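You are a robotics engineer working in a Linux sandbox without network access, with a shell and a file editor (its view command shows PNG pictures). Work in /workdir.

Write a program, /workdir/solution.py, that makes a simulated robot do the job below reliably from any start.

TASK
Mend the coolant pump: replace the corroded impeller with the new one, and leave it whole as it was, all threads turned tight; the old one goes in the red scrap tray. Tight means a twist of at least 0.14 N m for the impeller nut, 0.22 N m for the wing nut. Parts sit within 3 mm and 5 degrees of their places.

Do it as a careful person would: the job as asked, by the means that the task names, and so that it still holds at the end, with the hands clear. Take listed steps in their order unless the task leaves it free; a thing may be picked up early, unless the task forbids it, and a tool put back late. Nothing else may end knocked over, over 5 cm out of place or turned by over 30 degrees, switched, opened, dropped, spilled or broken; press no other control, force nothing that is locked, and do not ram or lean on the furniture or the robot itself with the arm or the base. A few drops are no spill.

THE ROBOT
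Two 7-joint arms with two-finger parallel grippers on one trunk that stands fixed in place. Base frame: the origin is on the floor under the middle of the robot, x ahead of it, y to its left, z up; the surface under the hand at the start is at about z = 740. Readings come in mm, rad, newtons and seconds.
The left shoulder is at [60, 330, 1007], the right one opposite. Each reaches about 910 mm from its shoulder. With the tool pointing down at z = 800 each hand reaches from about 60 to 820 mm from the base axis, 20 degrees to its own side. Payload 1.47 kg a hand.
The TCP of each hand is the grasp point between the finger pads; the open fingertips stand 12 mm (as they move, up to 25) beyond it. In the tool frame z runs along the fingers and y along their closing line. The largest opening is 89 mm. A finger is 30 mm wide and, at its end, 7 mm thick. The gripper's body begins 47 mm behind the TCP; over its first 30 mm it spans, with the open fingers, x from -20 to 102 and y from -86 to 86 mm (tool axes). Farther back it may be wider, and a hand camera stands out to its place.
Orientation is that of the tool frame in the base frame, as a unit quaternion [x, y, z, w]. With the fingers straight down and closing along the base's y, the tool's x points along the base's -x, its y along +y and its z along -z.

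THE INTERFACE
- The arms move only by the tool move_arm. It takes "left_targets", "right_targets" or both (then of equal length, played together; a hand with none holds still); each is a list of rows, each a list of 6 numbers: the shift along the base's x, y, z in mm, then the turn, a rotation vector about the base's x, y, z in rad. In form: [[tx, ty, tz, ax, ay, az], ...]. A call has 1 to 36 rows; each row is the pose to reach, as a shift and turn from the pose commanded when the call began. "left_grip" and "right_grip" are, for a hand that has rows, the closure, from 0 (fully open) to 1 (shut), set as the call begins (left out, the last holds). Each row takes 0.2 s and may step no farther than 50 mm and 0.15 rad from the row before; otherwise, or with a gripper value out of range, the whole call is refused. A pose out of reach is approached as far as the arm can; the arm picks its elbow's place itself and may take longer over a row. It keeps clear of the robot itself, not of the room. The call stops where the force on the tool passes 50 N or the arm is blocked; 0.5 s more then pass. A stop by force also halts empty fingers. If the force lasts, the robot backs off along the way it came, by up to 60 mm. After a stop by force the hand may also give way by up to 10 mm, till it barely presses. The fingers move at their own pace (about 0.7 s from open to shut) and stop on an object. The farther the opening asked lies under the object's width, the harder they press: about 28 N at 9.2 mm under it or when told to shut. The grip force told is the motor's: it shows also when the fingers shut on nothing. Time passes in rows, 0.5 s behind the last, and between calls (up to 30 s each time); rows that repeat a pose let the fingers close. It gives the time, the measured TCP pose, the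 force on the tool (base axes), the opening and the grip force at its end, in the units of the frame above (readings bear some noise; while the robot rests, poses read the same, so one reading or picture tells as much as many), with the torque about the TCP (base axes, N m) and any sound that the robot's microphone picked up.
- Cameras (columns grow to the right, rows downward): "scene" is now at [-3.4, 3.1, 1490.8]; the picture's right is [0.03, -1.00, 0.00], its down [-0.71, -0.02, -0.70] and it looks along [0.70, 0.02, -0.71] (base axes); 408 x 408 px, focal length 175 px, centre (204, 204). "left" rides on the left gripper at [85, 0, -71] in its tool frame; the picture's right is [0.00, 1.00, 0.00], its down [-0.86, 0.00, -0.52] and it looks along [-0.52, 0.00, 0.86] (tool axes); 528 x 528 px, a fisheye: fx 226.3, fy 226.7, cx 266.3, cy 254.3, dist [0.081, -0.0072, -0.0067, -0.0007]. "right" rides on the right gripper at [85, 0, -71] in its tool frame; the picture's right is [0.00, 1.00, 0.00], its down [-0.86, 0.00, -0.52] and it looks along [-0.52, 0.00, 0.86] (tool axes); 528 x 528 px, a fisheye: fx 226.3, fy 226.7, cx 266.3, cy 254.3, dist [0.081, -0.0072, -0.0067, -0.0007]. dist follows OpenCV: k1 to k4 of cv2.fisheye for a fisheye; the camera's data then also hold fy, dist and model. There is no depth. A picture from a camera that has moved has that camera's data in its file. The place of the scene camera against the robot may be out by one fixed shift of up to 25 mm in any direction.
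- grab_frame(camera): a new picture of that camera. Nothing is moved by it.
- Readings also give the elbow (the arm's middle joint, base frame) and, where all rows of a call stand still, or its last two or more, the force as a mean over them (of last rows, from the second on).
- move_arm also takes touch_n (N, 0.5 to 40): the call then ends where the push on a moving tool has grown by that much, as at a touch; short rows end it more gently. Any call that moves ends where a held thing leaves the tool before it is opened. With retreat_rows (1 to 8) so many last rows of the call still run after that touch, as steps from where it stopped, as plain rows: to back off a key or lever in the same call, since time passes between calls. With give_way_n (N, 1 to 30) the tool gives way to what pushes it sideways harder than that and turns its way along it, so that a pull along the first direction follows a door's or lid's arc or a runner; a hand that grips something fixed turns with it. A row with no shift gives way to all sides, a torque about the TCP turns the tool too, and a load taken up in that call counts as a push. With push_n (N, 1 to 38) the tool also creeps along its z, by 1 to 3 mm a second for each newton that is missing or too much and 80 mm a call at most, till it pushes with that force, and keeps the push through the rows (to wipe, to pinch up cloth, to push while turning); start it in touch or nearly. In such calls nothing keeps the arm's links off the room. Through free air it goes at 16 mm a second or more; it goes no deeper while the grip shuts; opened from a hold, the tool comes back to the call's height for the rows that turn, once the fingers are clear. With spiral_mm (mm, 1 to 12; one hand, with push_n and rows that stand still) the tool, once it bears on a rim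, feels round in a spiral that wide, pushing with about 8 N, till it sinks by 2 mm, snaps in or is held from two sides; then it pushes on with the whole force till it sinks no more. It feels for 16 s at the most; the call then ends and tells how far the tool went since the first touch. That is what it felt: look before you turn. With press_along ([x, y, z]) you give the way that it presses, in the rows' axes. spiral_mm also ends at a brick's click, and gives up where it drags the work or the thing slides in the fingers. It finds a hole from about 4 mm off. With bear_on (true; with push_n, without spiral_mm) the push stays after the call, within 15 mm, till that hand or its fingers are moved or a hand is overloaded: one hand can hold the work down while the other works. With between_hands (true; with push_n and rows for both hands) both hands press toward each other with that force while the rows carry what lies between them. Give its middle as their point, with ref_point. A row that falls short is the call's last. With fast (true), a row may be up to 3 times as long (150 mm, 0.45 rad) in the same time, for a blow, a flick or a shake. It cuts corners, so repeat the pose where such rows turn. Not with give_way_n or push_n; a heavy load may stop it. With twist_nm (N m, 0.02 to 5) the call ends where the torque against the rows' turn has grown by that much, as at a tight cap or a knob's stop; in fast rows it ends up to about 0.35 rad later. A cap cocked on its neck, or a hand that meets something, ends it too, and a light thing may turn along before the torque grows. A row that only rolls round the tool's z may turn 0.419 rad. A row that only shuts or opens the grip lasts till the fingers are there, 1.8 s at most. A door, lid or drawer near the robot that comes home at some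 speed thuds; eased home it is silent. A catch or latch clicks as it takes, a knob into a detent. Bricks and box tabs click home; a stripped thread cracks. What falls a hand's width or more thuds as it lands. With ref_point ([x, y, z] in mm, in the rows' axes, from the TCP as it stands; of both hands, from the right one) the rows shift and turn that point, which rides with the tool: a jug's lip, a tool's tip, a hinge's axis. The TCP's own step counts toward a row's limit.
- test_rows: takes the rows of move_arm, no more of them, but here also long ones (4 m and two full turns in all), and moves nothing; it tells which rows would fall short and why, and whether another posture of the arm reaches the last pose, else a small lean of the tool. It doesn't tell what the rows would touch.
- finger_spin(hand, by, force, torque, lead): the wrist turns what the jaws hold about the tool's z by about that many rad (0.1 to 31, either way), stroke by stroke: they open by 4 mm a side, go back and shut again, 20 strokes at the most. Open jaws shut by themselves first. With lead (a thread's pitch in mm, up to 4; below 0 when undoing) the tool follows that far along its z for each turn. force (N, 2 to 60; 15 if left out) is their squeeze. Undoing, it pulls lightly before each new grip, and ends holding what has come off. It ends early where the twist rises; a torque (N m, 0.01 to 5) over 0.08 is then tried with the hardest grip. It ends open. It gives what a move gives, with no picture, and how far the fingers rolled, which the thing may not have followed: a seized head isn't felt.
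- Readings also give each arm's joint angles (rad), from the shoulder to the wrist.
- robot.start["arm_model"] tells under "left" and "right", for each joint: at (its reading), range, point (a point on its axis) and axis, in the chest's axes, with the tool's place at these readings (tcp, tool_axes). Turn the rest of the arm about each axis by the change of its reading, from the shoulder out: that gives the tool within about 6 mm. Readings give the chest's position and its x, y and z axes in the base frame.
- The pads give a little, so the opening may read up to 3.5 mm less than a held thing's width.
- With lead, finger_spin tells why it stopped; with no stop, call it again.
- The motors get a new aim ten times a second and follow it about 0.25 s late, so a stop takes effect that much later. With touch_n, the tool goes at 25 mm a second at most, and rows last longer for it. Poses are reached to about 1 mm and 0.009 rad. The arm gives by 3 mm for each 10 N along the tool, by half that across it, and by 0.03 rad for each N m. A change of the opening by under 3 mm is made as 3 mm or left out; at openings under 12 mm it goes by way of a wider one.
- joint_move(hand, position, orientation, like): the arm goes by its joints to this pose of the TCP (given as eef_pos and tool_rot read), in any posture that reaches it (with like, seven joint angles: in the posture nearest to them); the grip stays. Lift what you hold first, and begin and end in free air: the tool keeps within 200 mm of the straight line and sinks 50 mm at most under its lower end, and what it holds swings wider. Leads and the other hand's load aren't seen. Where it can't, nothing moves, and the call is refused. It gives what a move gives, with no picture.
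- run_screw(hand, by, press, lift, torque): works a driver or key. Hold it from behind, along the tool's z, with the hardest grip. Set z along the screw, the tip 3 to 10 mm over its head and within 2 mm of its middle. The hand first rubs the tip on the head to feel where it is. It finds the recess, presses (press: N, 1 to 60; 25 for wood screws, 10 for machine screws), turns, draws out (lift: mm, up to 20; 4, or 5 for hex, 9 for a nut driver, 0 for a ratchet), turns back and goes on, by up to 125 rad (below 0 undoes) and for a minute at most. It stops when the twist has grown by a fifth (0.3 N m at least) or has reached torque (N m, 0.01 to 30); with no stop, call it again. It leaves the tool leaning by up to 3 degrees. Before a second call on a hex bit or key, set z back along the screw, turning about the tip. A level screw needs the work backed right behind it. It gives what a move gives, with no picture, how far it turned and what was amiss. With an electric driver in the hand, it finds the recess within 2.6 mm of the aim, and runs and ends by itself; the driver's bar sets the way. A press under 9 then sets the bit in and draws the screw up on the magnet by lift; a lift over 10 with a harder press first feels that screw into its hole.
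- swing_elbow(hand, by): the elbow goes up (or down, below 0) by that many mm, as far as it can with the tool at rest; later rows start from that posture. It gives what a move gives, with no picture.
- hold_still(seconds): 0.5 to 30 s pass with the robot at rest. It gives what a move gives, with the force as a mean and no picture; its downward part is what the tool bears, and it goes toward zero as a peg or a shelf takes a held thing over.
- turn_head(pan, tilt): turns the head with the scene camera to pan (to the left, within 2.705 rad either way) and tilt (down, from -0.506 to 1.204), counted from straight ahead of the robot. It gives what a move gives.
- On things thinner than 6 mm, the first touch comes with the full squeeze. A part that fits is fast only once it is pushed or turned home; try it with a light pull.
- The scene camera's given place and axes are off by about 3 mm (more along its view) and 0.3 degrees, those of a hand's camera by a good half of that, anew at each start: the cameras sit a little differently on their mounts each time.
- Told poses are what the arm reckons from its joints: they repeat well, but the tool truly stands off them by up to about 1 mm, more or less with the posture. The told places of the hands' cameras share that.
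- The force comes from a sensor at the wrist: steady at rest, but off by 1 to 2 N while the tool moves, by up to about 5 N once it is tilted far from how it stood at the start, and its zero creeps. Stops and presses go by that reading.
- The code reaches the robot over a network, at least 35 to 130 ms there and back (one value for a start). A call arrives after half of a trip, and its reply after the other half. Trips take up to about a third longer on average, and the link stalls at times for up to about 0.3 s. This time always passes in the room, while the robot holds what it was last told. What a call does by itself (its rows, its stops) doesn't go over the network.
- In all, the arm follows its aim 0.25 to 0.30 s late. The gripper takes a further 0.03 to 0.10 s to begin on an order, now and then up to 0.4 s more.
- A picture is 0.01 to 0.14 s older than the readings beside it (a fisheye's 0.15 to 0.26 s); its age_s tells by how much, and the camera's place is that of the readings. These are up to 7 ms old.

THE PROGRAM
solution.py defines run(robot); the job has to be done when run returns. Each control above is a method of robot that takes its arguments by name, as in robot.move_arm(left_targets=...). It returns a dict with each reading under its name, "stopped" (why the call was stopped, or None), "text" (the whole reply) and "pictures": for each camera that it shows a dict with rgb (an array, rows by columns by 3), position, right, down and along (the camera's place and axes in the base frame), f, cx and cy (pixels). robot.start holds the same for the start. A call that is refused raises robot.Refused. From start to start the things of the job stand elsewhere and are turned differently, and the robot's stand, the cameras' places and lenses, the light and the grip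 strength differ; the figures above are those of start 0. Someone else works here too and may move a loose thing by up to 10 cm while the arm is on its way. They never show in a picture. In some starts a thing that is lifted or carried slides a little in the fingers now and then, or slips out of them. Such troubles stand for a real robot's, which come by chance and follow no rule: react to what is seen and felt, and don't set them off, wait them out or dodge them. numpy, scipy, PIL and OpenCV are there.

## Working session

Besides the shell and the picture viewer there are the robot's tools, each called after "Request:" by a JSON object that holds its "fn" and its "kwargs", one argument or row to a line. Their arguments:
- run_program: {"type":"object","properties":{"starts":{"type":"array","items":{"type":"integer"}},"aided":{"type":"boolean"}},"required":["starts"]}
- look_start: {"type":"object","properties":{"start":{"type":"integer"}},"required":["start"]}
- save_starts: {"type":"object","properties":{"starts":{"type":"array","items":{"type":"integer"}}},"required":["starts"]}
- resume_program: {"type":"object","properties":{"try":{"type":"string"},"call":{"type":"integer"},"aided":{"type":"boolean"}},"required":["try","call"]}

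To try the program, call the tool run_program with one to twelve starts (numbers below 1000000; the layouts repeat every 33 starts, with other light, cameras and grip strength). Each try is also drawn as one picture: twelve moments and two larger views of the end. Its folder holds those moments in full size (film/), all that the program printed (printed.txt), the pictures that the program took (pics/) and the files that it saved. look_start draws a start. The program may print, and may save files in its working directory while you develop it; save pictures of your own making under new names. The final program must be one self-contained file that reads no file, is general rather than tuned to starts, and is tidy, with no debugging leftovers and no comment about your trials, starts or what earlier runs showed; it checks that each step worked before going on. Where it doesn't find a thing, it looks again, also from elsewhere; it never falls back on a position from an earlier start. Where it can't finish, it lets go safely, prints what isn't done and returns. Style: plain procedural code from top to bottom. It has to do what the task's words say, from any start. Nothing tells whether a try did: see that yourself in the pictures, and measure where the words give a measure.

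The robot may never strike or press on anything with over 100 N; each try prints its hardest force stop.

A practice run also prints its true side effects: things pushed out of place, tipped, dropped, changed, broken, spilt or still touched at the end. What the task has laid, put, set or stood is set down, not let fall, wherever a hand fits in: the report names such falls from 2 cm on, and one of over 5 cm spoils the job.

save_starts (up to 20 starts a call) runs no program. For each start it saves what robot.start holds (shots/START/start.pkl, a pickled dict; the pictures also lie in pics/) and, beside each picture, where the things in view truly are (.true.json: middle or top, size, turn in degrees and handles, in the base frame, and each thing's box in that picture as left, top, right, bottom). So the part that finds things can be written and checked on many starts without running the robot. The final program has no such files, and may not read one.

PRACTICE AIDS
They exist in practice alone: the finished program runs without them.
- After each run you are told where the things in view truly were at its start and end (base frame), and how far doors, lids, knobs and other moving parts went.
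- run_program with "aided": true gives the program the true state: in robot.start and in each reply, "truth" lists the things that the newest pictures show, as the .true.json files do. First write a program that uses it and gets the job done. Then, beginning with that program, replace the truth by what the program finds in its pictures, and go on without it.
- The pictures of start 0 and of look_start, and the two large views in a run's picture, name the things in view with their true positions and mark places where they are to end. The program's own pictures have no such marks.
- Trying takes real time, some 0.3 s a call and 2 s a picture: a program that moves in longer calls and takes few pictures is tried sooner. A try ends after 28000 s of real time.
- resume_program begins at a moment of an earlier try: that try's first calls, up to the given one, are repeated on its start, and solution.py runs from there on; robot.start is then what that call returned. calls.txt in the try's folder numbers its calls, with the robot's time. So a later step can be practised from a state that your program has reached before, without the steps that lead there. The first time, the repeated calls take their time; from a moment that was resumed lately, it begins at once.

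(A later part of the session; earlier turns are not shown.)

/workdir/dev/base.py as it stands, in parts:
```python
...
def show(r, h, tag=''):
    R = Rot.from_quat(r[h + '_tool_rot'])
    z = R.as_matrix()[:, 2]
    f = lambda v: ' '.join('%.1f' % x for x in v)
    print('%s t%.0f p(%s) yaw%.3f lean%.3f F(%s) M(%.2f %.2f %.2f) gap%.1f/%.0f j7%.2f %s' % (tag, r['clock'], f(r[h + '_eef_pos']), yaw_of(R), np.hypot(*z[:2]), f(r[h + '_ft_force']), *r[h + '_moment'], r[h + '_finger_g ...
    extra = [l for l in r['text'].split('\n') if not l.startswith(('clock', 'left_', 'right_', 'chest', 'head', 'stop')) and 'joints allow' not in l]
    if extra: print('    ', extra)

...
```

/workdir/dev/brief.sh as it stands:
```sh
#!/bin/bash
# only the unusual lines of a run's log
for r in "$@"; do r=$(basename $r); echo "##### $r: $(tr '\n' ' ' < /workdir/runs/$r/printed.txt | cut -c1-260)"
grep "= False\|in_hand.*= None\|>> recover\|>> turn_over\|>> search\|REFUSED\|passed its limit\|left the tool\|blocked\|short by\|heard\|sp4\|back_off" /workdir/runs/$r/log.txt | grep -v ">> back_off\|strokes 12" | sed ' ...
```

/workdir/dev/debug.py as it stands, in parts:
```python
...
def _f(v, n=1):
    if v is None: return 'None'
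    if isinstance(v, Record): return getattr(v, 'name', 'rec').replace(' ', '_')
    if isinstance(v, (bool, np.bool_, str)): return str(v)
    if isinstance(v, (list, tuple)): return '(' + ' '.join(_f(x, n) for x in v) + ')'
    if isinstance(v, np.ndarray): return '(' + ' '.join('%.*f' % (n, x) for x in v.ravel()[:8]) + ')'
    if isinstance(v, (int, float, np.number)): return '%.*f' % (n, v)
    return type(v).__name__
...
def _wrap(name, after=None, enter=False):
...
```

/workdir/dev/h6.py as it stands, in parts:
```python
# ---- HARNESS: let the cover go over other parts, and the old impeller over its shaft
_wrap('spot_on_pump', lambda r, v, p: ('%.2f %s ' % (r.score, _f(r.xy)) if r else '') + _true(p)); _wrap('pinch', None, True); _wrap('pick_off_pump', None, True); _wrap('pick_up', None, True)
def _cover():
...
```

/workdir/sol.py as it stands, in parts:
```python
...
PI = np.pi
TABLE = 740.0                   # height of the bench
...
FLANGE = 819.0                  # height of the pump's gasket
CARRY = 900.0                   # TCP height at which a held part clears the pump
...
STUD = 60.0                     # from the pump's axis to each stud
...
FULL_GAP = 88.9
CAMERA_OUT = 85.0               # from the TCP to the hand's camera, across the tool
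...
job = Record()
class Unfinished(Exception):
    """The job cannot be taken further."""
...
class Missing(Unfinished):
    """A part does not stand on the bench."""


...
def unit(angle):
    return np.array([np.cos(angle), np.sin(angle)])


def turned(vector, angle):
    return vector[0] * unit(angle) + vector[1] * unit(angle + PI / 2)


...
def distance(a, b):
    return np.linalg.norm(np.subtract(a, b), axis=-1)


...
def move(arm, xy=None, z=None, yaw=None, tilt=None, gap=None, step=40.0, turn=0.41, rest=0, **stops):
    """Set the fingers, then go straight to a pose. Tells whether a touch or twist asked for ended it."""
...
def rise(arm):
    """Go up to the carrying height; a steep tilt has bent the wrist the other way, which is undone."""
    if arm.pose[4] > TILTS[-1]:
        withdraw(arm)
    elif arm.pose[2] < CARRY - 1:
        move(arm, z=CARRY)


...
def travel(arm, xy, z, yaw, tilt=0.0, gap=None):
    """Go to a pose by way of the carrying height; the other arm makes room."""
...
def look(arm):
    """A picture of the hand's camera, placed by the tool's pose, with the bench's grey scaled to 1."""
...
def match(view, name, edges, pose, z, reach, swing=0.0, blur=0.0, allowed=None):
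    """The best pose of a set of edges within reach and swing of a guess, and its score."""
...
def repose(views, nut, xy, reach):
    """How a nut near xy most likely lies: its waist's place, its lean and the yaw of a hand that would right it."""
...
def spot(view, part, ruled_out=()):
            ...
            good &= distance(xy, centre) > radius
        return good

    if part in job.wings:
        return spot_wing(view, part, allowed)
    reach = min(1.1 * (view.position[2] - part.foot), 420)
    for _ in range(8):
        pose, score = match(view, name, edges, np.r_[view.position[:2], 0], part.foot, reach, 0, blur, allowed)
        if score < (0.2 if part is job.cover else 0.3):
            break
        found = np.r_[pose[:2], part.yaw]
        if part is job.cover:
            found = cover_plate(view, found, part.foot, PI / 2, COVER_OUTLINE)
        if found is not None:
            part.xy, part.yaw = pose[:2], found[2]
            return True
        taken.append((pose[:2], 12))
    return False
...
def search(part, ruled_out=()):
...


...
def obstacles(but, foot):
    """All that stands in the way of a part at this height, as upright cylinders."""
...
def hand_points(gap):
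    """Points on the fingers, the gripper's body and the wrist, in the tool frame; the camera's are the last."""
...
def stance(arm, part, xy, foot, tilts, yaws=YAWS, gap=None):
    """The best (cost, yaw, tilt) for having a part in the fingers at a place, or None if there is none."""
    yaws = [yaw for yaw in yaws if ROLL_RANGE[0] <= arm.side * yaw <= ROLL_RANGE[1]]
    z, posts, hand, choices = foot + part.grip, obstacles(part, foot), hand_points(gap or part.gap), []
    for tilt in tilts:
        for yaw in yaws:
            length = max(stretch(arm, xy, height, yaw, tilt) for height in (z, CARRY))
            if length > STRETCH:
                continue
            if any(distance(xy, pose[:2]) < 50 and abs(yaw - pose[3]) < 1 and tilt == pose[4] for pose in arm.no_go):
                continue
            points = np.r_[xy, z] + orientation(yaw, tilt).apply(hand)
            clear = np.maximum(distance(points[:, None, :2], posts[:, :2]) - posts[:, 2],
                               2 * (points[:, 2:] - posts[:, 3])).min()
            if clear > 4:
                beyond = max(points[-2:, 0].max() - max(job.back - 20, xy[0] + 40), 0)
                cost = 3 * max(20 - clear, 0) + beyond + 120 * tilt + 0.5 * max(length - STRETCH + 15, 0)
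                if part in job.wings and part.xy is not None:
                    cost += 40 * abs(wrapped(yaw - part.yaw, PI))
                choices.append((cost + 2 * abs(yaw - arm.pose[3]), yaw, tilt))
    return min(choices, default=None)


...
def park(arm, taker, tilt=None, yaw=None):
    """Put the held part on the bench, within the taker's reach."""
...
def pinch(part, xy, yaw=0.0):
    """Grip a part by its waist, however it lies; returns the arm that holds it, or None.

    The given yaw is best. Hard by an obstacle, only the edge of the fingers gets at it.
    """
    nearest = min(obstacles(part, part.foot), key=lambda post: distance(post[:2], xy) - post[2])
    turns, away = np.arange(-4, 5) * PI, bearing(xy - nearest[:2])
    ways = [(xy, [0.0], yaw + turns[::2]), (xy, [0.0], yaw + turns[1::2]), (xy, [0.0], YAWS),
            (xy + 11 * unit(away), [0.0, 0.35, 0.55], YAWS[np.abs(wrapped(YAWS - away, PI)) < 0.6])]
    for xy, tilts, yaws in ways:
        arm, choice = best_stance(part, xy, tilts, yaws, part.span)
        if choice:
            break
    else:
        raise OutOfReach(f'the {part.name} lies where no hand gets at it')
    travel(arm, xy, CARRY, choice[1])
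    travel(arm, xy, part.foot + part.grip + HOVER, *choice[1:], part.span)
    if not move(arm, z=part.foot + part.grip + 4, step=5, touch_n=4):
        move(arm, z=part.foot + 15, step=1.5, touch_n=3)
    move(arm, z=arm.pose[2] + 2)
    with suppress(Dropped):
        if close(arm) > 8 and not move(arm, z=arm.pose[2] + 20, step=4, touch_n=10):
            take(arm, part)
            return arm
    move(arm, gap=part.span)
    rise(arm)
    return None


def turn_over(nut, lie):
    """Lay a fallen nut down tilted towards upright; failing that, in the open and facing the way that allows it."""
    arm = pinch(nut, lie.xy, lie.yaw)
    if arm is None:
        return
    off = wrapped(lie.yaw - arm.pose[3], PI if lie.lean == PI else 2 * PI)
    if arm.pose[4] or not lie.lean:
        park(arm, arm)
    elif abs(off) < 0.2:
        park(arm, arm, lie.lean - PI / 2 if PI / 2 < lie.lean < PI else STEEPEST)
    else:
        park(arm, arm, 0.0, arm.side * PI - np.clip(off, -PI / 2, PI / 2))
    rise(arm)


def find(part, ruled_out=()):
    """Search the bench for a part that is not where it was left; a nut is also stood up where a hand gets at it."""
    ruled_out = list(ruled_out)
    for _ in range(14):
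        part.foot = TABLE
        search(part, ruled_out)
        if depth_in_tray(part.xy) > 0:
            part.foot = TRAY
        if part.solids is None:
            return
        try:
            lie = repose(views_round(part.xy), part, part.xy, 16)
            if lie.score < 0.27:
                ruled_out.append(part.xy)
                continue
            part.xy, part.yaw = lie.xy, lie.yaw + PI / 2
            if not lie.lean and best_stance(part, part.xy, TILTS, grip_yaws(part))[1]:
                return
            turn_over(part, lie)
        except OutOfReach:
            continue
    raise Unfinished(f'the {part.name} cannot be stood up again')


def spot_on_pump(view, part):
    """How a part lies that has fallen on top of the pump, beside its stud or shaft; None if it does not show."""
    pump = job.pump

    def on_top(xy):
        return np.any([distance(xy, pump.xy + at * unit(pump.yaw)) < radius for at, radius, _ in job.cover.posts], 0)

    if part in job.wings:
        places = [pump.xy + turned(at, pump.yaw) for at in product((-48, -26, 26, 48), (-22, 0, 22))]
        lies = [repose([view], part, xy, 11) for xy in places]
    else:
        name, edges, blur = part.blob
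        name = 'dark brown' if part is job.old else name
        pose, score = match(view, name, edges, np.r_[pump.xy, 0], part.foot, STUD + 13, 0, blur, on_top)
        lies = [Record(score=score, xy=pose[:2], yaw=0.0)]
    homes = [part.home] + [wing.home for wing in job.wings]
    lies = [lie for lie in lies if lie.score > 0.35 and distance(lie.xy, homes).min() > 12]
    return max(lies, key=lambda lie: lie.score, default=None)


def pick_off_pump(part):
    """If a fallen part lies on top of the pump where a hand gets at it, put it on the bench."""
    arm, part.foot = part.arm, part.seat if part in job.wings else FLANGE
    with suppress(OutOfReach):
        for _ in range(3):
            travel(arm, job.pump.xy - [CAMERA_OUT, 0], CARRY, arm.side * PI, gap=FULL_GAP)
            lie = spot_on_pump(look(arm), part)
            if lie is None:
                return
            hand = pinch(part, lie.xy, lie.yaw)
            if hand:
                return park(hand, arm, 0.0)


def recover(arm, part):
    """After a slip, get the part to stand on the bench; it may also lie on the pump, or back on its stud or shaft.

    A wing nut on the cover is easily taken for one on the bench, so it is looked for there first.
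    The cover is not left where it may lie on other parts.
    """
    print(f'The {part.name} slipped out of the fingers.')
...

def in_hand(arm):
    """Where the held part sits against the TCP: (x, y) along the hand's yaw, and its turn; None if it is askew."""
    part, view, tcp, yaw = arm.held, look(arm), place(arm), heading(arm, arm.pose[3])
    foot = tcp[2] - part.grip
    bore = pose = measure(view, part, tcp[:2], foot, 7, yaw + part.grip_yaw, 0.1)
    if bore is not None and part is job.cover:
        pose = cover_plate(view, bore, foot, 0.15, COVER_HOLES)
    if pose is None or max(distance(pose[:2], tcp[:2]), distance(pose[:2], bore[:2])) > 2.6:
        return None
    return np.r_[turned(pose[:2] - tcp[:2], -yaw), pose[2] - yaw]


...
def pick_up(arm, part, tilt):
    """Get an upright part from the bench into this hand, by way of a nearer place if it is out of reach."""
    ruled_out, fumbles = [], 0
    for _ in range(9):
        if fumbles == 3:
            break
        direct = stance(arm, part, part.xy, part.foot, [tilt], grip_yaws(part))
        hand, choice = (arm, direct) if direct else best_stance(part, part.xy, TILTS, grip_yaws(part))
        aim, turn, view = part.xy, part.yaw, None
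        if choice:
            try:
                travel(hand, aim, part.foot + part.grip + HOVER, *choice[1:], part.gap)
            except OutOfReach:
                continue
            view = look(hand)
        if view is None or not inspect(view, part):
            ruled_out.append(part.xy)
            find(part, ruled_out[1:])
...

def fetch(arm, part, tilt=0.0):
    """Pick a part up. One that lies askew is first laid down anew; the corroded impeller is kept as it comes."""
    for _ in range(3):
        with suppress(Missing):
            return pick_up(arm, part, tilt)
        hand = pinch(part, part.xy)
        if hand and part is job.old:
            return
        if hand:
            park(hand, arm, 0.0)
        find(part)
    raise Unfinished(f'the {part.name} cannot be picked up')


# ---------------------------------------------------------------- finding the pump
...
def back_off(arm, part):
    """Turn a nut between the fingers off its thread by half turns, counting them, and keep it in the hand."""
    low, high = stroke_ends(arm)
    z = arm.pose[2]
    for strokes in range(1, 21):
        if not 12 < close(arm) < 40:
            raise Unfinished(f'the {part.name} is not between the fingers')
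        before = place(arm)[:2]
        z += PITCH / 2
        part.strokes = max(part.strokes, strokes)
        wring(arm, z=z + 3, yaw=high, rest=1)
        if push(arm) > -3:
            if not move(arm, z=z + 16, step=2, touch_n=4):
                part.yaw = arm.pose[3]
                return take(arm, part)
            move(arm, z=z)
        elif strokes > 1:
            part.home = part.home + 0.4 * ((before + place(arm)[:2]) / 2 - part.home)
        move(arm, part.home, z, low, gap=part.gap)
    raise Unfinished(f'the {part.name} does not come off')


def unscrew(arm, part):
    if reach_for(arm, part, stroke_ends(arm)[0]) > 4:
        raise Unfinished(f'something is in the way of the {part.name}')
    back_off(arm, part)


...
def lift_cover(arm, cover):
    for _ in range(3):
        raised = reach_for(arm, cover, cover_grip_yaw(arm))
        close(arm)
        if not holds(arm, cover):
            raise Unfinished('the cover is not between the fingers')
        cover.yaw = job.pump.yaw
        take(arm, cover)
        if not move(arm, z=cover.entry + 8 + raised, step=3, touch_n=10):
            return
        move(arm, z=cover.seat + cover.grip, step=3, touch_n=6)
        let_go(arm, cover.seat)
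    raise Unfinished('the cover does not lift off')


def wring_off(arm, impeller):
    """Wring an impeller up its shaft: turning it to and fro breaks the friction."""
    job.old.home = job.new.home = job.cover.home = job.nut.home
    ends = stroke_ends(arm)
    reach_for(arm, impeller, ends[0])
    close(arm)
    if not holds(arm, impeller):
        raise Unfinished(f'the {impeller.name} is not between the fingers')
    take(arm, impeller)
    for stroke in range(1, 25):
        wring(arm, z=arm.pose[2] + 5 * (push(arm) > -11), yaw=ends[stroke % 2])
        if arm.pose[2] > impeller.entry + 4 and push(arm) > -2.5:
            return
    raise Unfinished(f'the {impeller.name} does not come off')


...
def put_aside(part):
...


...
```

```bash
cd /workdir && f() { sed -n "/$2/,\$p" runs/044_start$1/log.txt | grep -v "^#[0-9]* t[0-9]\|test_rows ok\|pic \|views 1\|>> search\|<< search\|>> find\|<< find\|measure" | cut -c1-${4:-135} | uniq | head -$3; }; echo "## 403"; f 403 "@@ DROP cover" 26; echo "## 404"; f 404 "@@ DROP cover" 400 | grep -v "match\|cover_plate" | head -16;  echo "## 410"; f 410 "@@ DROP old" 40 | grep -v "= False"
```

```text
## 403
@@ DROP cover by first wing nut (-29.6 -37.4)
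>> recover (right cover)
  << match() = ((478.40 38.30 0.00) 0.54) pale
  << match() = ((478.40 38.30 -1.51) 0.16) pale
  << match() = ((478.57 38.46 -1.51) 0.16) pale
  << cover_plate() = (478.673 38.463 -1.511) 
  << spot(cover) = True (478.4 38.3) T(479 39 758) y-86.0 t0
>> fetch (right cover)
>> pick_up (right cover 0.0)
  << match() = ((478.43 38.29 0.00) 0.51) pale
  << match() = ((478.43 38.29 -1.50) 0.16) pale
  << match() = ((478.27 38.61 -1.50) 0.16) pale
  << cover_plate() = (478.347 38.700 -1.507) 
  << spot(cover) = True (478.4 38.3) T(479 39 758) y-86.0 t0
  << match() = ((311.82 40.01 0.00) 0.25) pale
  << match() = ((311.82 40.01 -0.90) 0.01) pale
  << match() = ((307.32 39.63 -0.82) 0.02) pale
  << cover_plate() = None 
  << match() = ((311.82 6.94 0.00) 0.19) pale
  << spot(cover) = False (478.4 38.3) T(479 39 758) y-86.0 t0
  << match() = ((310.45 124.49 0.00) 0.27) pale
  << match() = ((310.45 124.49 -0.36) 0.01) pale
  << match() = ((314.87 126.60 -0.35) 0.02) pale
  << cover_plate() = None 
  << match() = ((309.14 88.67 0.00) 0.19) pale
  << spot(cover) = False (478.4 38.3) T(479 39 758) y-86.0 t0
## 404
@@ DROP cover by first wing nut (-37.8 29.3)
>> recover (right cover)
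  << spot(cover) = True (382.0 -149.7) T(382 -149 758) y-77.0 t0
>> fetch (right cover)
>> pick_up (right cover 0.0)
  << spot(cover) = True (381.8 -149.4) T(382 -149 758) y-77.0 t0
  << spot(cover) = False (381.8 -149.4) T(382 -149 758) y-77.0 t0
  << spot(cover) = False (381.8 -149.4) T(382 -149 758) y-77.0 t0
  << spot(cover) = False (381.8 -149.4) T(382 -149 758) y-77.0 t0
  << spot(cover) = False (381.8 -149.4) T(382 -149 758) y-77.0 t0 cpu3.0
  << spot(cover) = False (381.8 -149.4) T(382 -149 758) y-77.0 t0
  << spot(cover) = True (774.4 -292.8) T(382 -149 758) y-77.0 t0
  << inspect(cover) = False (774.4 -292.8) T(382 -149 758) y-77.0 t0
  << spot(cover) = False (774.4 -292.8) T(382 -149 758) y-77.0 t0
  << spot(cover) = False (774.4 -292.8) T(382 -149 758) y-77.0 t0 cpu1.4
  << spot(cover) = False (774.4 -292.8) T(382 -149 758) y-77.0 t0
## 410
@@ DROP old (1.8 0.1 896.0)
>> recover (left corroded_impeller)
  << match() = ((543.22 46.79 0.00) 0.26) brown
  << match() = ((553.82 -11.63 0.00) 0.26) brown
  << match() = ((641.41 168.72 0.00) 0.27) brown
  << match() = ((584.40 148.05 0.00) 0.22) brown
  << match() = ((556.95 183.24 0.00) 0.25) brown
  << match() = ((460.44 -559.95 0.00) 0.00) brown
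  << match() = ((493.21 147.21 0.00) 0.23) brown
  << match() = ((582.99 -34.46 0.00) 0.24) brown
  << match() = ((240.76 -52.39 0.00) 0.00) brown
  << match() = ((507.13 176.33 0.00) 0.06) brown
  << match() = ((487.03 174.15 0.00) 0.08) brown
>> pick_off_pump (corroded_impeller)
  << match() = ((623.27 95.65 0.00) 0.33) dark brown
  << spot_on_pump(corroded_impeller) = None T(615 92 830) y-110.0 t99
  << pick_off_pump(corroded_impeller) = None 
  << match() = ((543.75 44.78 0.00) 0.23) brown
  << match() = ((624.03 3.93 0.00) 0.32) brown
  << spot(corroded_impeller) = True (624.0 3.9) T(615 92 830) y-110.0 t99
  << recover(left corroded_impeller) = None 
@@ DONE corroded impeller T(615 92 830) y-110.0 t99
==== STEP 6 put it in the scrap tray (call 543, t747)
  << tray_place(left) = ((675.82 328.97) 2.43 0.00) 
>> fetch (left corroded_impeller 0.0)
>> pick_up (left corroded_impeller 0.0)
  << match() = ((596.81 -23.30 0.00) 0.00) brown
```

```bash
cd /workdir && f() { sed -n "/$2/,\$p" runs/044_start$1/log.txt | grep -v "^#[0-9]* t[0-9].*j7[-0-9.]*  $\|test_rows ok\|pic \|views 1\|>> search\|<< search\|>> find\|<< find\|measure\| brown$\|spot(.*False" | sed 's/ F(.*j7[-0-9.]*//' | cut -c1-${4:-135} | uniq | head -$3; }; echo "## 413"; f 413 "@@ DROP old" 24; echo "## 407"; f 407 "@@ DROP old" 8; grep -h -A1 "dark brown" runs/044_*/log.txt | grep -v "^--" | paste - - | cut -c1-175 | sed 's/  << match() = //; s/<< spot_on_pump(corroded_impeller)//'
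python3 - <<'EOF'
import glob, re, numpy as np
out = {}
for f in sorted(glob.glob('/workdir/runs/03[3-9]_*/log.txt') + glob.glob('/workdir/runs/04[0-4]_*/log.txt')):
    L = open(f).read().split('\n')
    for a, b in zip(L, L[1:]):
        m = re.search(r'spot\((new_impeller|corroded_impeller|impeller_nut)\) = True \((\S+) (\S+)\) T\((\S+) (\S+) ', b); s = re.search(r'\) (\S+)\) (orange|brown|brass)', a)
        if m and s:
            err = np.hypot(float(m[2]) - float(m[4]), float(m[3]) - float(m[5]))
            out.setdefault((m[1], err < 25), []).append(float(s[1]))
for k, v in sorted(out.items()): print(k, len(v), np.round(np.sort(v)[[0, len(v)//20, len(v)//8, len(v)//2, -len(v)//8, -1]], 2))
EOF
```

```text
## 413
@@ DROP old (-0.0 -0.0 890.2)
>> recover (right corroded_impeller)
  << spot(corroded_impeller) = True (629.3 -179.6) T(587 -52 846) y-90.0 t16
  << recover(right corroded_impeller) = None 
@@ DONE corroded impeller T(587 -52 846) y-90.0 t16
==== STEP 6 put it in the scrap tray (call 329, t553)
  << tray_place(left) = ((671.96 181.66) 2.43 0.00) 
>> fetch (left corroded_impeller 0.0)
>> pick_up (left corroded_impeller 0.0)
>> pinch (corroded_impeller (629.3 -179.6))
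#393 t620 r n19 to3 p(636.1 -171.4 759.9) y-2.04 l0.338 STOP:stopped in row 18 (right hand): the force on the tool change 
  << pinch(corroded_impeller) = None 
## 407
@@ DROP old (-0.9 -0.7 888.8)
>> recover (left corroded_impeller)
>> pick_off_pump (corroded_impeller)
  << spot_on_pump(corroded_impeller) = None T(578 44 843) y-82.0 t47
  << pick_off_pump(corroded_impeller) = None 
#364 t587 l n10 to4 p(585.8 50.4 876.9) y1.57 l0.003 STOP:stopped in row 5 (left hand): the force on the tool changed  
((584.28 0.14 0.00) 0.70) dark brown	   = None T(585 0 843) y-91.0 t0
((635.12 -0.46 0.00) 0.78) dark brown	   = None T(635 2 845) y-92.0 t11
((582.62 48.79 0.00) 0.69) dark brown	   = None T(578 44 843) y-82.0 t47
((582.84 51.23 0.00) 0.79) dark brown	   = None T(584 50 846) y-92.0 t7
((631.25 -99.00 0.00) 0.71) dark brown	   = None T(636 -100 846) y-89.0 t6
((623.27 95.65 0.00) 0.33) dark brown	   = None T(615 92 830) y-110.0 t99
((635.44 0.05 0.00) 0.61) dark brown	   = None T(635 0 842) y-95.0 t0
((585.56 -50.28 0.00) 0.65) dark brown	   = None T(585 -50 844) y-81.0 t4
('corroded_impeller', np.False_) 10 [0.31 0.31 0.32 0.34 0.45 0.46]
('corroded_impeller', np.True_) 31 [0.35 0.38 0.43 0.91 1.   1.  ]
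('impeller_nut', np.False_) 1 [0.47 0.47 0.47 0.47 0.47 0.47]
('impeller_nut', np.True_) 26 [0.65 0.81 0.89 0.94 0.96 0.97]
('new_impeller', np.True_) 146 [0.3  0.45 0.68 0.94 0.97 1.  ]
```

```bash
cd /workdir && python3 - <<'EOF'
s = open('sol.py').read()
def sub(old, new, n=1):
    global s
    assert s.count(old) == n, (old, s.count(old))
    s = s.replace(old, new)
sub('''    """A part does not stand on the bench."""''', '''    """A part is not found standing where it is looked or felt for."""''')
sub('''        if score < (0.2 if part is job.cover else 0.3):
''', '''        if score < {'pale': 0.2, 'brown': 0.48}.get(name, 0.3):
''')
sub('''    z, posts, hand, choices = foot + part.grip, obstacles(part, foot), hand_points(gap or part.gap), []
''', '''    posts = obstacles(part, foot + 26 * (part is job.cover))        # the cover's own plate lies under the fingers
    z, hand, choices = foot + part.grip, hand_points(gap or part.gap), []
''')
old = s[s.index('def spot_on_pump(view, part):'):s.index('def in_hand(arm):')]
sub(old, '''def spot_on_pump(view, part):
    """How a part lies that has fallen on top of the pump; None if it does not show."""
    pump = job.pump

    def on_top(xy):
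        return np.any([distance(xy, pump.xy + at * unit(pump.yaw)) < radius for at, radius, _ in job.cover.posts], 0)

    if part in job.wings:
        places = [pump.xy + turned(at, pump.yaw) for at in product((-48, -26, 26, 48), (-22, 0, 22))]
        lies = [repose([view], part, xy, 11) for xy in places]
        lies = [lie for lie in lies if lie.score > 0.35 and all(distance(lie.xy, w.home) > 12 for w in job.wings)]
        return max(lies, key=lambda lie: lie.score, default=None)
    name, edges, blur = part.blob
    name = 'dark brown' if part is job.old else name
    pose, score = match(view, name, edges, np.r_[pump.xy, 0], part.foot, STUD + 13, 0, blur, on_top)
    return Record(xy=pose[:2], yaw=0.0) if score > 0.28 else None


def take_off_again(part):
    """Put a part aside that may have fallen back onto its stud or shaft; tells whether it was there."""
    with suppress(Missing):
        put_aside(part)
        return True
    move(part.arm, gap=part.gap)
    rise(part.arm)
    return False


def pick_off_pump(part):
    """If a fallen part lies on top of the pump where a hand gets at it, put it on the bench."""
    arm, part.foot = part.arm, part.seat if part in job.wings else FLANGE
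    for attempt in range(4):
        with suppress(OutOfReach):
            travel(arm, job.pump.xy - [CAMERA_OUT, 0], CARRY, arm.side * PI, gap=FULL_GAP)
            lie = spot_on_pump(look(arm), part)
            if lie is None:
                return
            if attempt == 0 and distance(lie.xy, part.home) < 12:
                if take_off_again(part):
                    return
            elif hand := pinch(part, lie.xy, lie.yaw):
                return park(hand, arm, 0.0)


def recover(arm, part):
    """After a slip, get the part to stand on the bench; it may also lie on the pump, or back on its stud or shaft.

    What is easily mistaken for something else on the bench is looked for on the pump first.
    The cover is not left where it may lie on other parts.
    """
    print(f'The {part.name} slipped out of the fingers.')
    arm.held, part.xy = None, arm.pose[:2].copy()
    move(arm, gap=part.gap)
    rise(arm)
    if part in (*job.wings, job.old) and distance(part.xy, job.pump.xy) < 140:
        pick_off_pump(part)
    for remedy in (pick_off_pump, take_off_again):
        with suppress(Missing):
            find(part)
            break
        remedy(part)
    else:
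        find(part)
    if part is job.cover and sum(p.foot == TABLE and distance(p.xy, part.xy) < 115 for p in job.parts) > 1:
        fetch(arm, part)
        park(arm, arm)


''')
old = s[s.index('def fetch(arm, part, tilt=0.0):'):s.index("    raise Unfinished(f'the {part.name} cannot be picked up')")]
sub(old, '''def fetch(arm, part, tilt=0.0):
    """Pick a part up. One that lies askew is first laid down anew; the corroded impeller is kept as it comes."""
    for _ in range(4):
        last_seen = part.xy
        with suppress(Missing):
            return pick_up(arm, part, tilt)
        part.xy = last_seen
        find(part)
        with suppress(OutOfReach):
            if hand := pinch(part, part.xy):
                if part is job.old:
                    return
                park(hand, arm, 0.0)
''')
sub("""        aim, turn, view = part.xy, part.yaw, None
""", """        if fumbles == 3 or not (choice or part.solids):
            break
        aim, turn, view = part.xy, part.yaw, None
""")
sub("""        if fumbles == 3:
            break
        direct =""", "        direct =")
sub("""            raise Unfinished(f'the {part.name} is not between the fingers')
        before =""", """            raise Missing(f'the {part.name} is not between the fingers')
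        before =""")
sub("raise Unfinished(f'something is in the way of the {part.name}')", "raise Missing(f'something is in the way of the {part.name}')")
sub("raise Unfinished('the cover is not between the fingers')", "raise Missing('the cover is not between the fingers')")
sub("raise Unfinished(f'the {impeller.name} is not between the fingers')", "raise Missing(f'the {impeller.name} is not between the fingers')")
open('sol.py', 'w').write(s)
h = open('dev/h6.py').read()
h = h.replace("('%.2f %s ' % (r.score, _f(r.xy)) if r else '')", "(_f(r.xy) if r else '')").replace("_wrap('pinch', None, True);", "_wrap('pinch', None, True); _wrap('take_off_again', None, True);")
open('dev/h6.py', 'w').write(h)
EOF
python3 --version; awk 'length > 120 {print FILENAME": "FNR": "length}' sol.py; sed -n '/^def pick_up/,/^# ----.*finding the pump/p' sol.py; cat sol.py dev/debug.py dev/h6.py > solution.py && python3 -c "import solution"
```

```text
Python 3.13.15
def pick_up(arm, part, tilt):
    """Get an upright part from the bench into this hand, by way of a nearer place if it is out of reach."""
    ruled_out, fumbles = [], 0
    for _ in range(9):
        direct = stance(arm, part, part.xy, part.foot, [tilt], grip_yaws(part))
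        hand, choice = (arm, direct) if direct else best_stance(part, part.xy, TILTS, grip_yaws(part))
        if fumbles == 3 or not (choice or part.solids):
            break
        aim, turn, view = part.xy, part.yaw, None
        if choice:
            try:
                travel(hand, aim, part.foot + part.grip + HOVER, *choice[1:], part.gap)
            except OutOfReach:
                continue
            view = look(hand)
        if view is None or not inspect(view, part):
            ruled_out.append(part.xy)
            find(part, ruled_out[1:])
        elif part is job.nut and shows_collar(view, part):
            turn_over(part, Record(xy=part.xy, lean=PI, yaw=hand.pose[3]))
            find(part)
        elif distance(part.xy, aim) < 7 and abs(part.yaw - turn) < 0.12:
            if not grasp(hand, part, choice[1] + part.yaw - turn, choice[2]):
                fumbles += 1
            elif direct:
                return
            else:
                park(hand, arm)
    raise Missing(f'the {part.name} does not stand upright')


def fetch(arm, part, tilt=0.0):
    """Pick a part up. One that lies askew is first laid down anew; the corroded impeller is kept as it comes."""
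    for _ in range(4):
        last_seen = part.xy
        with suppress(Missing):
            return pick_up(arm, part, tilt)
        part.xy = last_seen
        find(part)
        with suppress(OutOfReach):
            if hand := pinch(part, part.xy):
                if part is job.old:
                    return
                park(hand, arm, 0.0)
    raise Unfinished(f'the {part.name} cannot be picked up')


# ---------------------------------------------------------------- finding the pump
```

```bash
cd /workdir && cat sol.py dev/debug.py dev/h6.py | cmp - solution.py && echo same
```

```text
same
```

Request:
{"fn": "run_program", "kwargs": {
  "starts": [396,403,404,405,407,410,413,414],
  "aided": true
}}

```text
start 396: the program ran to its end; ended at 1304 s after 868 calls; force stops 1, the hardest at 50 N; side effects: none; picture: runs/045_start396/film.png
truly, at the start (base frame, mm): new impeller middle [598.0, -156.0, 753.0], turned -14.0 degrees; pump cover middle [685.0, -100.0, 837.0], turned -90.0 degrees; wing nut middle [685.0, -40.0, 836.0], turned -90.0 degrees; wing nut middle [685.0, -160.0, 836.0], turned -90.0 degrees; red scrap tray top [676.0, 54.0, 744.0], turned -49.0 degrees
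truly, at the end (base frame, mm): new impeller middle [685.0, -100.0, 818.0], turned -99.0 degrees; pump cover middle [686.0, -99.0, 837.0], turned -90.0 degrees; impeller nut middle [685.0, -100.0, 837.0], turned -177.0 degrees; wing nut middle [685.0, -40.0, 836.0], turned 91.0 degrees; wing nut middle [685.0, -160.0, 836.0], turned 40.0 degrees; corroded impeller middle [675.0, 56.0, 760.0], turned 4.0 degrees; red scrap tray top [676.0, 55.0, 744.0], turned -49.0 degrees
The cover slipped out of the fingers.
The cover slipped out of the fingers.
The impeller nut slipped out of the fingers.
The corroded impeller slipped out of the fingers.
The pump is mended and the corroded impeller lies in the scrap tray.

start 403: the program ran to its end; ended at 1521 s after 1097 calls; force stops 0; side effects: none; picture: runs/045_start403/film.png
truly, at the start (base frame, mm): new impeller middle [696.0, -188.0, 753.0], turned -115.0 degrees; pump cover middle [685.0, -50.0, 837.0], turned -90.0 degrees; wing nut middle [685.0, 10.0, 836.0], turned -90.0 degrees; wing nut middle [685.0, -110.0, 836.0], turned -90.0 degrees; red scrap tray top [724.0, 101.0, 744.0], turned 53.0 degrees; scrap tray middle [724.0, 101.0, 752.0], turned 53.0 degrees
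truly, at the end (base frame, mm): pump cover middle [685.0, -49.0, 837.0], turned -90.0 degrees; impeller nut middle [685.0, -50.0, 837.0], turned 172.0 degrees; wing nut middle [685.0, 10.0, 836.0], turned 109.0 degrees; wing nut middle [685.0, -110.0, 836.0], turned 100.0 degrees; corroded impeller middle [711.0, 98.0, 756.0], turned 2.0 degrees; red scrap tray top [721.0, 104.0, 744.0], turned 53.0 degrees
The cover slipped out of the fingers.
The corroded impeller slipped out of the fingers.
The corroded impeller slipped out of the fingers.
The corroded impeller slipped out of the fingers.
The pump is mended and the corroded impeller lies in the scrap tray.

start 404: the program ran to its end; ended at 1266 s after 815 calls; force stops 0; side effects: none; picture: runs/045_start404/film.png
truly, at the start (base frame, mm): new impeller middle [642.0, -200.0, 753.0], turned -137.0 degrees; pump cover middle [585.0, -50.0, 837.0], turned -90.0 degrees; impeller nut middle [585.0, -50.0, 837.0], turned -90.0 degrees; wing nut middle [585.0, 10.0, 836.0], turned -90.0 degrees; wing nut middle [585.0, -110.0, 836.0], turned -90.0 degrees; red scrap tray top [579.0, 109.0, 744.0], turned -165.0 degrees; scrap tray middle [579.0, 109.0, 752.0], turned -165.0 degrees
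truly, at the end (base frame, mm): pump cover middle [585.0, -50.0, 837.0], turned -90.0 degrees; impeller nut middle [585.0, -50.0, 837.0], turned 162.0 degrees; wing nut middle [585.0, 10.0, 836.0], turned 94.0 degrees; wing nut middle [585.0, -110.0, 836.0], turned -61.0 degrees; corroded impeller middle [581.0, 110.0, 757.0], turned -50.0 degrees; red scrap tray top [579.0, 109.0, 744.0], turned -165.0 degrees
The cover slipped out of the fingers.
The corroded impeller slipped out of the fingers.
The pump is mended and the corroded impeller lies in the scrap tray.

start 405: the program ran to its end; ended at 566 s after 335 calls; force stops 1, the hardest at 50 N; side effects: none; picture: runs/045_start405/film.png
truly, at the start (base frame, mm): new impeller middle [508.0, 96.0, 753.0], turned -113.0 degrees; pump cover middle [585.0, 0.0, 837.0], turned -90.0 degrees; impeller nut middle [585.0, 0.0, 837.0], turned -90.0 degrees; wing nut middle [585.0, 60.0, 836.0], turned -90.0 degrees; wing nut middle [585.0, -60.0, 836.0], turned -90.0 degrees; red scrap tray top [722.0, -81.0, 744.0], turned -91.0 degrees
truly, at the end (base frame, mm): new impeller middle [505.0, 92.0, 753.0], turned -115.0 degrees; pump cover middle [493.0, 154.0, 764.0], turned -32.0 degrees; impeller nut middle [446.0, 219.0, 747.0], turned -86.0 degrees; wing nut middle [406.0, 140.0, 750.0], turned -92.0 degrees; wing nut middle [346.0, 60.0, 750.0], turned -95.0 degrees; corroded impeller middle [311.0, 187.0, 752.0], turned 96.0 degrees; red scrap tray top [722.0, -81.0, 744.0], turned -91.0 degrees
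The cover slipped out of the fingers.
The corroded impeller slipped out of the fingers.
Stopped: the left hand was stopped: stopped in row 1 (left hand): the force on the tool passed its limit at 50 N (the readings are from after the stop); the commanded pose is now the measured one.
Not done: put it in the scrap tray; fit the new impeller; tighten the impeller nut; fit the cover; tighten one wing nut; tighten the other wing nut; check the work.

start 407: the program ran to its end; ended at 1248 s after 872 calls; force stops 0; side effects: none; picture: runs/045_start407/film.png
truly, at the start (base frame, mm): new impeller middle [743.0, -124.0, 753.0], turned -89.0 degrees; pump cover middle [585.0, 50.0, 837.0], turned -90.0 degrees; wing nut middle [585.0, 110.0, 836.0], turned -90.0 degrees; wing nut middle [585.0, -10.0, 836.0], turned -90.0 degrees; red scrap tray top [670.0, 280.0, 744.0], turned -90.0 degrees; scrap tray middle [670.0, 280.0, 752.0], turned -90.0 degrees
truly, at the end (base frame, mm): pump cover middle [585.0, 51.0, 837.0], turned -90.0 degrees; wing nut middle [451.0, -126.0, 750.0], turned 127.0 degrees; corroded impeller middle [672.0, 281.0, 760.0], turned -127.0 degrees; red scrap tray top [670.0, 280.0, 744.0], turned -90.0 degrees
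The cover slipped out of the fingers.
The corroded impeller slipped out of the fingers.
Stopped: the first wing nut is nowhere to be seen.
Not done: tighten the other wing nut; check the work.

start 410: the program ran to its end; ended at 1023 s after 656 calls; force stops 0; side effects: none; picture: runs/045_start410/film.png
truly, at the start (base frame, mm): new impeller middle [498.0, 170.0, 753.0], turned 148.0 degrees; pump cover middle [585.0, 100.0, 837.0], turned -90.0 degrees; impeller nut middle [585.0, 100.0, 837.0], turned -90.0 degrees; wing nut middle [585.0, 160.0, 836.0], turned -90.0 degrees; wing nut middle [585.0, 40.0, 836.0], turned -90.0 degrees; red scrap tray top [670.0, 330.0, 744.0], turned -90.0 degrees; scrap tray middle [670.0, 330.0, 752.0], turned -90.0 degrees
truly, at the end (base frame, mm): pump cover middle [585.0, 101.0, 837.0], turned -90.0 degrees; impeller nut middle [585.0, 100.0, 837.0], turned 175.0 degrees; wing nut middle [585.0, 160.0, 836.0], turned -16.0 degrees; wing nut middle [585.0, 40.0, 836.0], turned 105.0 degrees; corroded impeller middle [672.0, 327.0, 760.0], turned -129.0 degrees; red scrap tray top [671.0, 330.0, 744.0], turned -90.0 degrees; scrap tray middle [671.0, 330.0, 752.0], turned -90.0 degrees
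The cover slipped out of the fingers.
The cover slipped out of the fingers.
The corroded impeller slipped out of the fingers.
The pump is mended and the corroded impeller lies in the scrap tray.

start 413: the program ran to its end; ended at 1113 s after 686 calls; force stops 0; side effects: none; picture: runs/045_start413/film.png
truly, at the start (base frame, mm): new impeller middle [619.0, -196.0, 753.0], turned -43.0 degrees; pump cover middle [585.0, -50.0, 837.0], turned -90.0 degrees; impeller nut middle [585.0, -50.0, 837.0], turned -90.0 degrees; wing nut middle [585.0, 10.0, 836.0], turned -90.0 degrees; wing nut middle [585.0, -110.0, 836.0], turned -90.0 degrees; red scrap tray top [670.0, 180.0, 744.0], turned -90.0 degrees; scrap tray middle [670.0, 180.0, 752.0], turned -90.0 degrees
truly, at the end (base frame, mm): pump cover middle [585.0, -49.0, 837.0], turned -90.0 degrees; impeller nut middle [585.0, -50.0, 837.0], turned 177.0 degrees; wing nut middle [585.0, 10.0, 836.0], turned 104.0 degrees; wing nut middle [585.0, -110.0, 836.0], turned 102.0 degrees; corroded impeller middle [673.0, 180.0, 757.0], turned 50.0 degrees; red scrap tray top [670.0, 180.0, 744.0], turned -90.0 degrees
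The cover slipped out of the fingers.
The corroded impeller slipped out of the fingers.
The pump is mended and the corroded impeller lies in the scrap tray.

start 414: the program ran to its end; ended at 1045 s after 655 calls; force stops 0; side effects: none; picture: runs/045_start414/film.png
truly, at the start (base frame, mm): new impeller middle [631.0, -119.0, 753.0], turned 95.0 degrees; pump cover middle [585.0, 0.0, 837.0], turned -90.0 degrees; impeller nut middle [585.0, 0.0, 837.0], turned -90.0 degrees; wing nut middle [585.0, 60.0, 836.0], turned -90.0 degrees; wing nut middle [585.0, -60.0, 836.0], turned -90.0 degrees; red scrap tray top [670.0, 230.0, 744.0], turned -90.0 degrees; scrap tray middle [670.0, 230.0, 752.0], turned -90.0 degrees
truly, at the end (base frame, mm): pump cover middle [586.0, 0.0, 837.0], turned -90.0 degrees; impeller nut middle [585.0, 0.0, 837.0], turned 175.0 degrees; wing nut middle [585.0, 60.0, 836.0], turned -75.0 degrees; wing nut middle [585.0, -60.0, 836.0], turned 100.0 degrees; corroded impeller middle [672.0, 231.0, 757.0], turned 42.0 degrees; red scrap tray top [670.0, 230.0, 744.0], turned -90.0 degrees
The cover slipped out of the fingers.
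The corroded impeller slipped out of the fingers.
The first wing nut slipped out of the fingers.
The pump is mended and the corroded impeller lies in the scrap tray.
```

```bash
cd /workdir; for s in 405 396; do echo "## $s"; grep -B9 -A2 "passed its limit" runs/045_start$s/log.txt | grep -v "test_rows ok\|pic " | sed 's/ j7[-0-9.]*//' | cut -c1-150; done; echo "## 407"; sed -n '/==== STEP 11/,$p' runs/045_start407/log.txt | grep -v "^#[0-9]* t[0-9].*j7[-0-9.]*  $\|test_rows ok\|pic \|>> search\|<< search\|>> find\|<< find\|measure\|match" | sed 's/ F(.*j7[-0-9.]*//' | cut -c1-130 | uniq | grep -v "views 1 score 0.[012][0-7]\|views 1 score 0.1\|views 1 score 0.0" | head -30
```

```text
## 405
## 396
## 407
==== STEP 11 tighten the other wing nut (call 657, t1022)
>> fetch (left first_wing_nut)
>> pick_up (left first_wing_nut 0.0)
  << inspect(first_wing_nut) = False (404.8 190.1) T(372 191 748) y-129.0 t90
  << repose(first_wing_nut) = rec views 1 score 0.48 at (368.8 195.6) lean 90 yaw 5.59 
  << repose(first_wing_nut) = rec views 1 score 0.28 at (346.7 126.1) lean 90 yaw 2.09 
  << spot(first_wing_nut) = True (368.8 195.6) T(372 191 748) y-129.0 t90
  << repose(first_wing_nut) = rec views 4 score 0.40 at (368.8 194.9) lean 90 yaw 5.59 T(372 191 748) y-129.0 t90 cpu1.0
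>> turn_over (first_wing_nut rec)
>> pinch (first_wing_nut (368.8 194.9) 5.6)
#694 t1066 r n11 to3 p(370.0 195.3 763.2) y-0.70 l0.004 STOP:stopped in row 9 (right hand): the force on the tool changed 
  << pinch(first_wing_nut) = right 
>> park (right right 1.1)
  << free_spot(right right) = ((444.83 -129.90) -2.66) 
>> set_down (right (444.8 -129.9) 740.0 -2.7 1.1)
#707 t1086 r n13 to3 p(445.6 -129.4 764.8) y-2.66 l0.891 STOP:stopped in row 13 (right hand): the force on the tool change 
  << set_down(right) = True 
  << park(right right) = None 
  << turn_over(first_wing_nut) = None 
  << repose(first_wing_nut) = rec views 1 score 0.40 at (449.8 -121.7) lean 180 yaw 4.36 
  << spot(first_wing_nut) = True (449.8 -121.7) T(451 -126 750) y127.0 t0
  << repose(first_wing_nut) = rec views 4 score 0.24 at (449.8 -121.0) lean 0 yaw 0.70 T(451 -126 750) y127.0 t0 T(585 -10 836) y1
  << spot(first_wing_nut) = False (449.8 -121.7) T(451 -126 750) y127.0 t0 T(585 -10 836) y104.0 t0
  << spot(first_wing_nut) = False (449.8 -121.7) T(451 -126 750) y127.0 t0
  << spot(first_wing_nut) = False (449.8 -121.7) T(451 -126 750) y127.0 t0
  << spot(first_wing_nut) = False (449.8 -121.7) T(451 -126 750) y127.0 t0 T(585 -10 836) y104.0 t0
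  << spot(first_wing_nut) = False (449.8 -121.7) T(451 -126 750) y127.0 t0
  << spot(first_wing_nut) = False (404.8 190.1) T(451 -126 750) y127.0 t0
  << spot(first_wing_nut) = False (404.8 190.1) T(451 -126 750) y127.0 t0
  << repose(first_wing_nut) = rec views 1 score 0.48 at (450.8 -124.9) lean 0 yaw 0.70 
```

```bash
cd /workdir && for s in 405 396; do echo "## $s"; grep -B8 -A2 "passed it" runs/045_start$s/log.txt | grep -v "test_rows ok\|pic " | sed 's/ j7[-0-9.]*//' | cut -c1-140; done; echo "## 407"; sed -n '/==== STEP 11/,$p' runs/045_start407/log.txt | grep "views 4\|spot(.*True\|inspect\|>> search\|>> find\|>> pinch" | cut -c1-120 | tail -22; grep -h "views 4" runs/03[3-9]_*/log.txt runs/04[0-5]_*/log.txt | python3 -c "
import sys, re, numpy as np
T, F = {}, {}
for l in sys.stdin:
    m = re.search(r'repose\((\w+)\).*score (\S+) at \((\S+) (\S+)\) lean (\d+)', l)
    ts = [(float(a), float(b), float(c)) for a, b, c in re.findall(r'T\((\S+) (\S+) (\S+)\)', l)]
    ok = any(np.hypot(float(m[3]) - a, float(m[4]) - b) < 12 and c < 770 for a, b, c in ts)
    (T if ok else F).setdefault('wing' if 'wing' in m[1] else 'nut', []).append(float(m[2]))
for n, d in (('true', T), ('false', F)):
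    for k, v in d.items(): v = sorted(v); print(n, k, len(v), v[:10] if n == 'true' else v[-14:], np.median(v))
"
```

```text
## 405
## 396
## 407
  << inspect(first_wing_nut) = False (404.8 190.1) T(372 191 748) y-129.0 t90
>> find (first_wing_nut ())
>> search (first_wing_nut ())
  << spot(first_wing_nut) = True (368.8 195.6) T(372 191 748) y-129.0 t90
  << repose(first_wing_nut) = rec views 4 score 0.40 at (368.8 194.9) lean 90 yaw 5.59 T(372 191 748) y-129.0 t90 cpu1.0
>> pinch (first_wing_nut (368.8 194.9) 5.6)
>> search (first_wing_nut ())
  << spot(first_wing_nut) = True (449.8 -121.7) T(451 -126 750) y127.0 t0
  << repose(first_wing_nut) = rec views 4 score 0.24 at (449.8 -121.0) lean 0 yaw 0.70 T(451 -126 750) y127.0 t0 T(585 -
>> search (first_wing_nut ((449.8 -121.7)))
>> find (first_wing_nut)
>> search (first_wing_nut ())
  << spot(first_wing_nut) = True (450.8 -124.9) T(451 -126 750) y127.0 t0
  << repose(first_wing_nut) = rec views 4 score 0.24 at (450.1 -120.7) lean 0 yaw 0.70 T(451 -126 750) y127.0 t0 T(585 -
>> search (first_wing_nut ((450.8 -124.9)))
true wing 76 [0.24, 0.24, 0.31, 0.32, 0.34, 0.35, 0.36, 0.36, 0.36, 0.36] 0.42
true nut 26 [0.51, 0.52, 0.53, 0.54, 0.55, 0.55, 0.55, 0.55, 0.55, 0.57] 0.575
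false nut 10 [0.08, 0.23, 0.25, 0.26, 0.27, 0.28, 0.29, 0.29, 0.3, 0.62] 0.275
false wing 63 [0.18, 0.18, 0.19, 0.19, 0.2, 0.2, 0.22, 0.23, 0.24, 0.24, 0.25, 0.27, 0.34, 0.52] 0.11
```

```bash
cd /workdir && for s in 405 396; do echo "## $s"; grep -B9 -A2 "tool passed" runs/045_start$s/log.txt | grep -v "test_rows ok\|pic " | sed 's/ j7[-0-9.]*//' | cut -c1-140; done; sed -i 's/passed its limit/tool passed/' dev/brief.sh
```

```text
## 405
>> pinch (corroded_impeller (310.6 186.8))
#324 t548 l n2 p(310.5 187.1 899.9) y-3.14 l0.008 F(0.1 0.3 -0.3) M(-0.04 0.03 0.01) g66.2  
#325 t549 l n2 p(310.5 186.9 900.1) y-3.14 l0.006 F(0.3 0.0 -0.2) M(0.00 0.06 0.01) g67.0  
#326 t550 l n4 G80 p(310.9 187.0 824.6) y-3.14 l0.007 F(0.2 -0.2 -0.2) M(0.03 0.05 0.00) g79.5  
#327 t551 l n2 p(310.8 186.2 824.6) y3.14 l0.008 F(0.0 -0.1 -0.2) M(0.02 0.00 0.01) g79.5  
#328 t554 l n9 to4 p(310.8 186.1 783.3) y3.14 l0.008 F(0.1 -0.2 -0.1) M(0.03 0.03 0.01) g79.5  
#329 t558 l n19 to3 p(310.8 185.7 756.2) y3.14 l0.008 F(0.4 -0.2 0.3) M(0.05 0.04 0.00) g79.5 STOP:stopped in row 19 (left hand): the force 
#330 t559 l n1 p(310.7 187.1 758.0) y3.14 l0.008 F(0.2 -0.2 -0.2) M(0.03 0.05 0.01) g79.5  
#331 t560 l n1 G0 p(311.4 186.8 762.2) y3.14 l0.000 F(0.4 0.3 -0.4) M(0.03 0.06 0.01) g55.9 STOP:stopped in row 1 (left hand): the force on 
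#332 t562 l n1 G76 p(311.4 186.8 762.1) y3.14 l0.002 F(0.1 -0.2 -0.4) M(0.04 0.03 0.01) g75.5  
#333 t563 l n4 p(310.8 187.4 900.1) y3.14 l0.004 F(0.3 0.1 0.0) M(-0.02 0.05 0.02) g75.5  
## 396
  << offer(right new_impeller) = True 
>> press_on (right new_impeller)
#612 t859 r n7 to4 p(685.7 -100.5 874.4) y-1.57 l0.002 F(0.8 -2.5 2.7) M(0.01 0.03 0.00) g18.8  
#613 t862 r n8 p(685.6 -100.1 869.5) y1.57 l0.004 F(0.1 -2.0 3.5) M(0.04 0.01 0.03) g18.8  
#614 t864 r n8 p(685.3 -100.7 865.9) y-1.58 l0.003 F(-0.2 -2.5 6.5) M(0.02 0.08 -0.03) g18.8  
#615 t866 r n8 p(685.8 -99.7 861.4) y1.57 l0.004 F(-0.1 -2.5 6.0) M(-0.01 0.06 0.09) g18.8  
#616 t868 r n8 p(685.5 -101.1 856.7) y-1.58 l0.003 F(-2.4 -5.6 8.3) M(0.02 0.07 -0.03) g18.8  
#617 t870 r n8 p(685.8 -99.8 852.1) y1.58 l0.002 F(-0.8 -2.0 7.3) M(-0.05 0.10 0.05) g18.8  
#618 t873 r n8 p(685.7 -101.0 847.0) y-1.57 l0.006 F(-1.8 -5.3 8.5) M(0.03 0.11 -0.04) g18.8  
#619 t875 r n8 p(685.2 -99.4 843.0) y2.07 l0.006 F(-2.8 -3.8 3.4) M(0.08 0.02 0.02) g18.8 STOP:stopped in row 8 (right hand): the force on t
#620 t878 r n11 to13.3 p(685.3 -99.3 842.9) y2.07 l0.002 F(-3.0 -3.5 3.0) M(0.08 -0.01 0.02) g18.8 STOP:stopped in row 11 (right hand): the 
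#621 t879 r n1 p(685.4 -99.3 842.9) y2.07 l0.002 F(-2.5 -3.1 1.9) M(0.01 0.05 0.02) g18.8  
```

```bash
cd /workdir && python3 - <<'EOF'
s = open('sol.py').read()
def sub(old, new, n=1):
    global s
    assert s.count(old) == n, (old, s.count(old))
    s = s.replace(old, new)
sub('''    move(arm, z=arm.pose[2] + 2)
    with suppress(Dropped):
''', '''    move(arm, z=arm.pose[2] + max(2, part.span / 5 - 10))       # wide open fingers grow longer as they close
    with suppress(Dropped, Jolted):
''')
sub('''    """Lay a fallen nut down tilted towards upright; failing that, in the open and facing the way that allows it."""
    arm = pinch(nut, lie.xy, lie.yaw)
    if arm is None:
        return
''', '''    """Lay a fallen nut down tilted towards upright; failing that, in the open and facing the way that allows it.

    Tells whether the fingers got hold of it.
    """
    arm = pinch(nut, lie.xy, lie.yaw)
    if arm is None:
        return False
''')
sub('''        park(arm, arm, 0.0, arm.side * PI - np.clip(off, -PI / 2, PI / 2))
    rise(arm)
''', '''        park(arm, arm, 0.0, arm.side * PI - np.clip(off, -PI / 2, PI / 2))
    rise(arm)
    return True
''')
sub('''            if lie.score < 0.27:
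''', '''            if lie.score < (0.33 if part is job.nut else 0.22):
''')
sub('''            turn_over(part, lie)
''', '''            if not turn_over(part, lie) and lie.score < 0.3:
                ruled_out.append(part.xy)
''')
open('sol.py', 'w').write(s)
EOF
awk 'length > 120 {print FILENAME": "FNR": "length}' sol.py; cp sol.py dev/sol_v8.py; cat sol.py dev/debug.py > solution.py && python3 -c "import solution"
```

```text
(no output)
```

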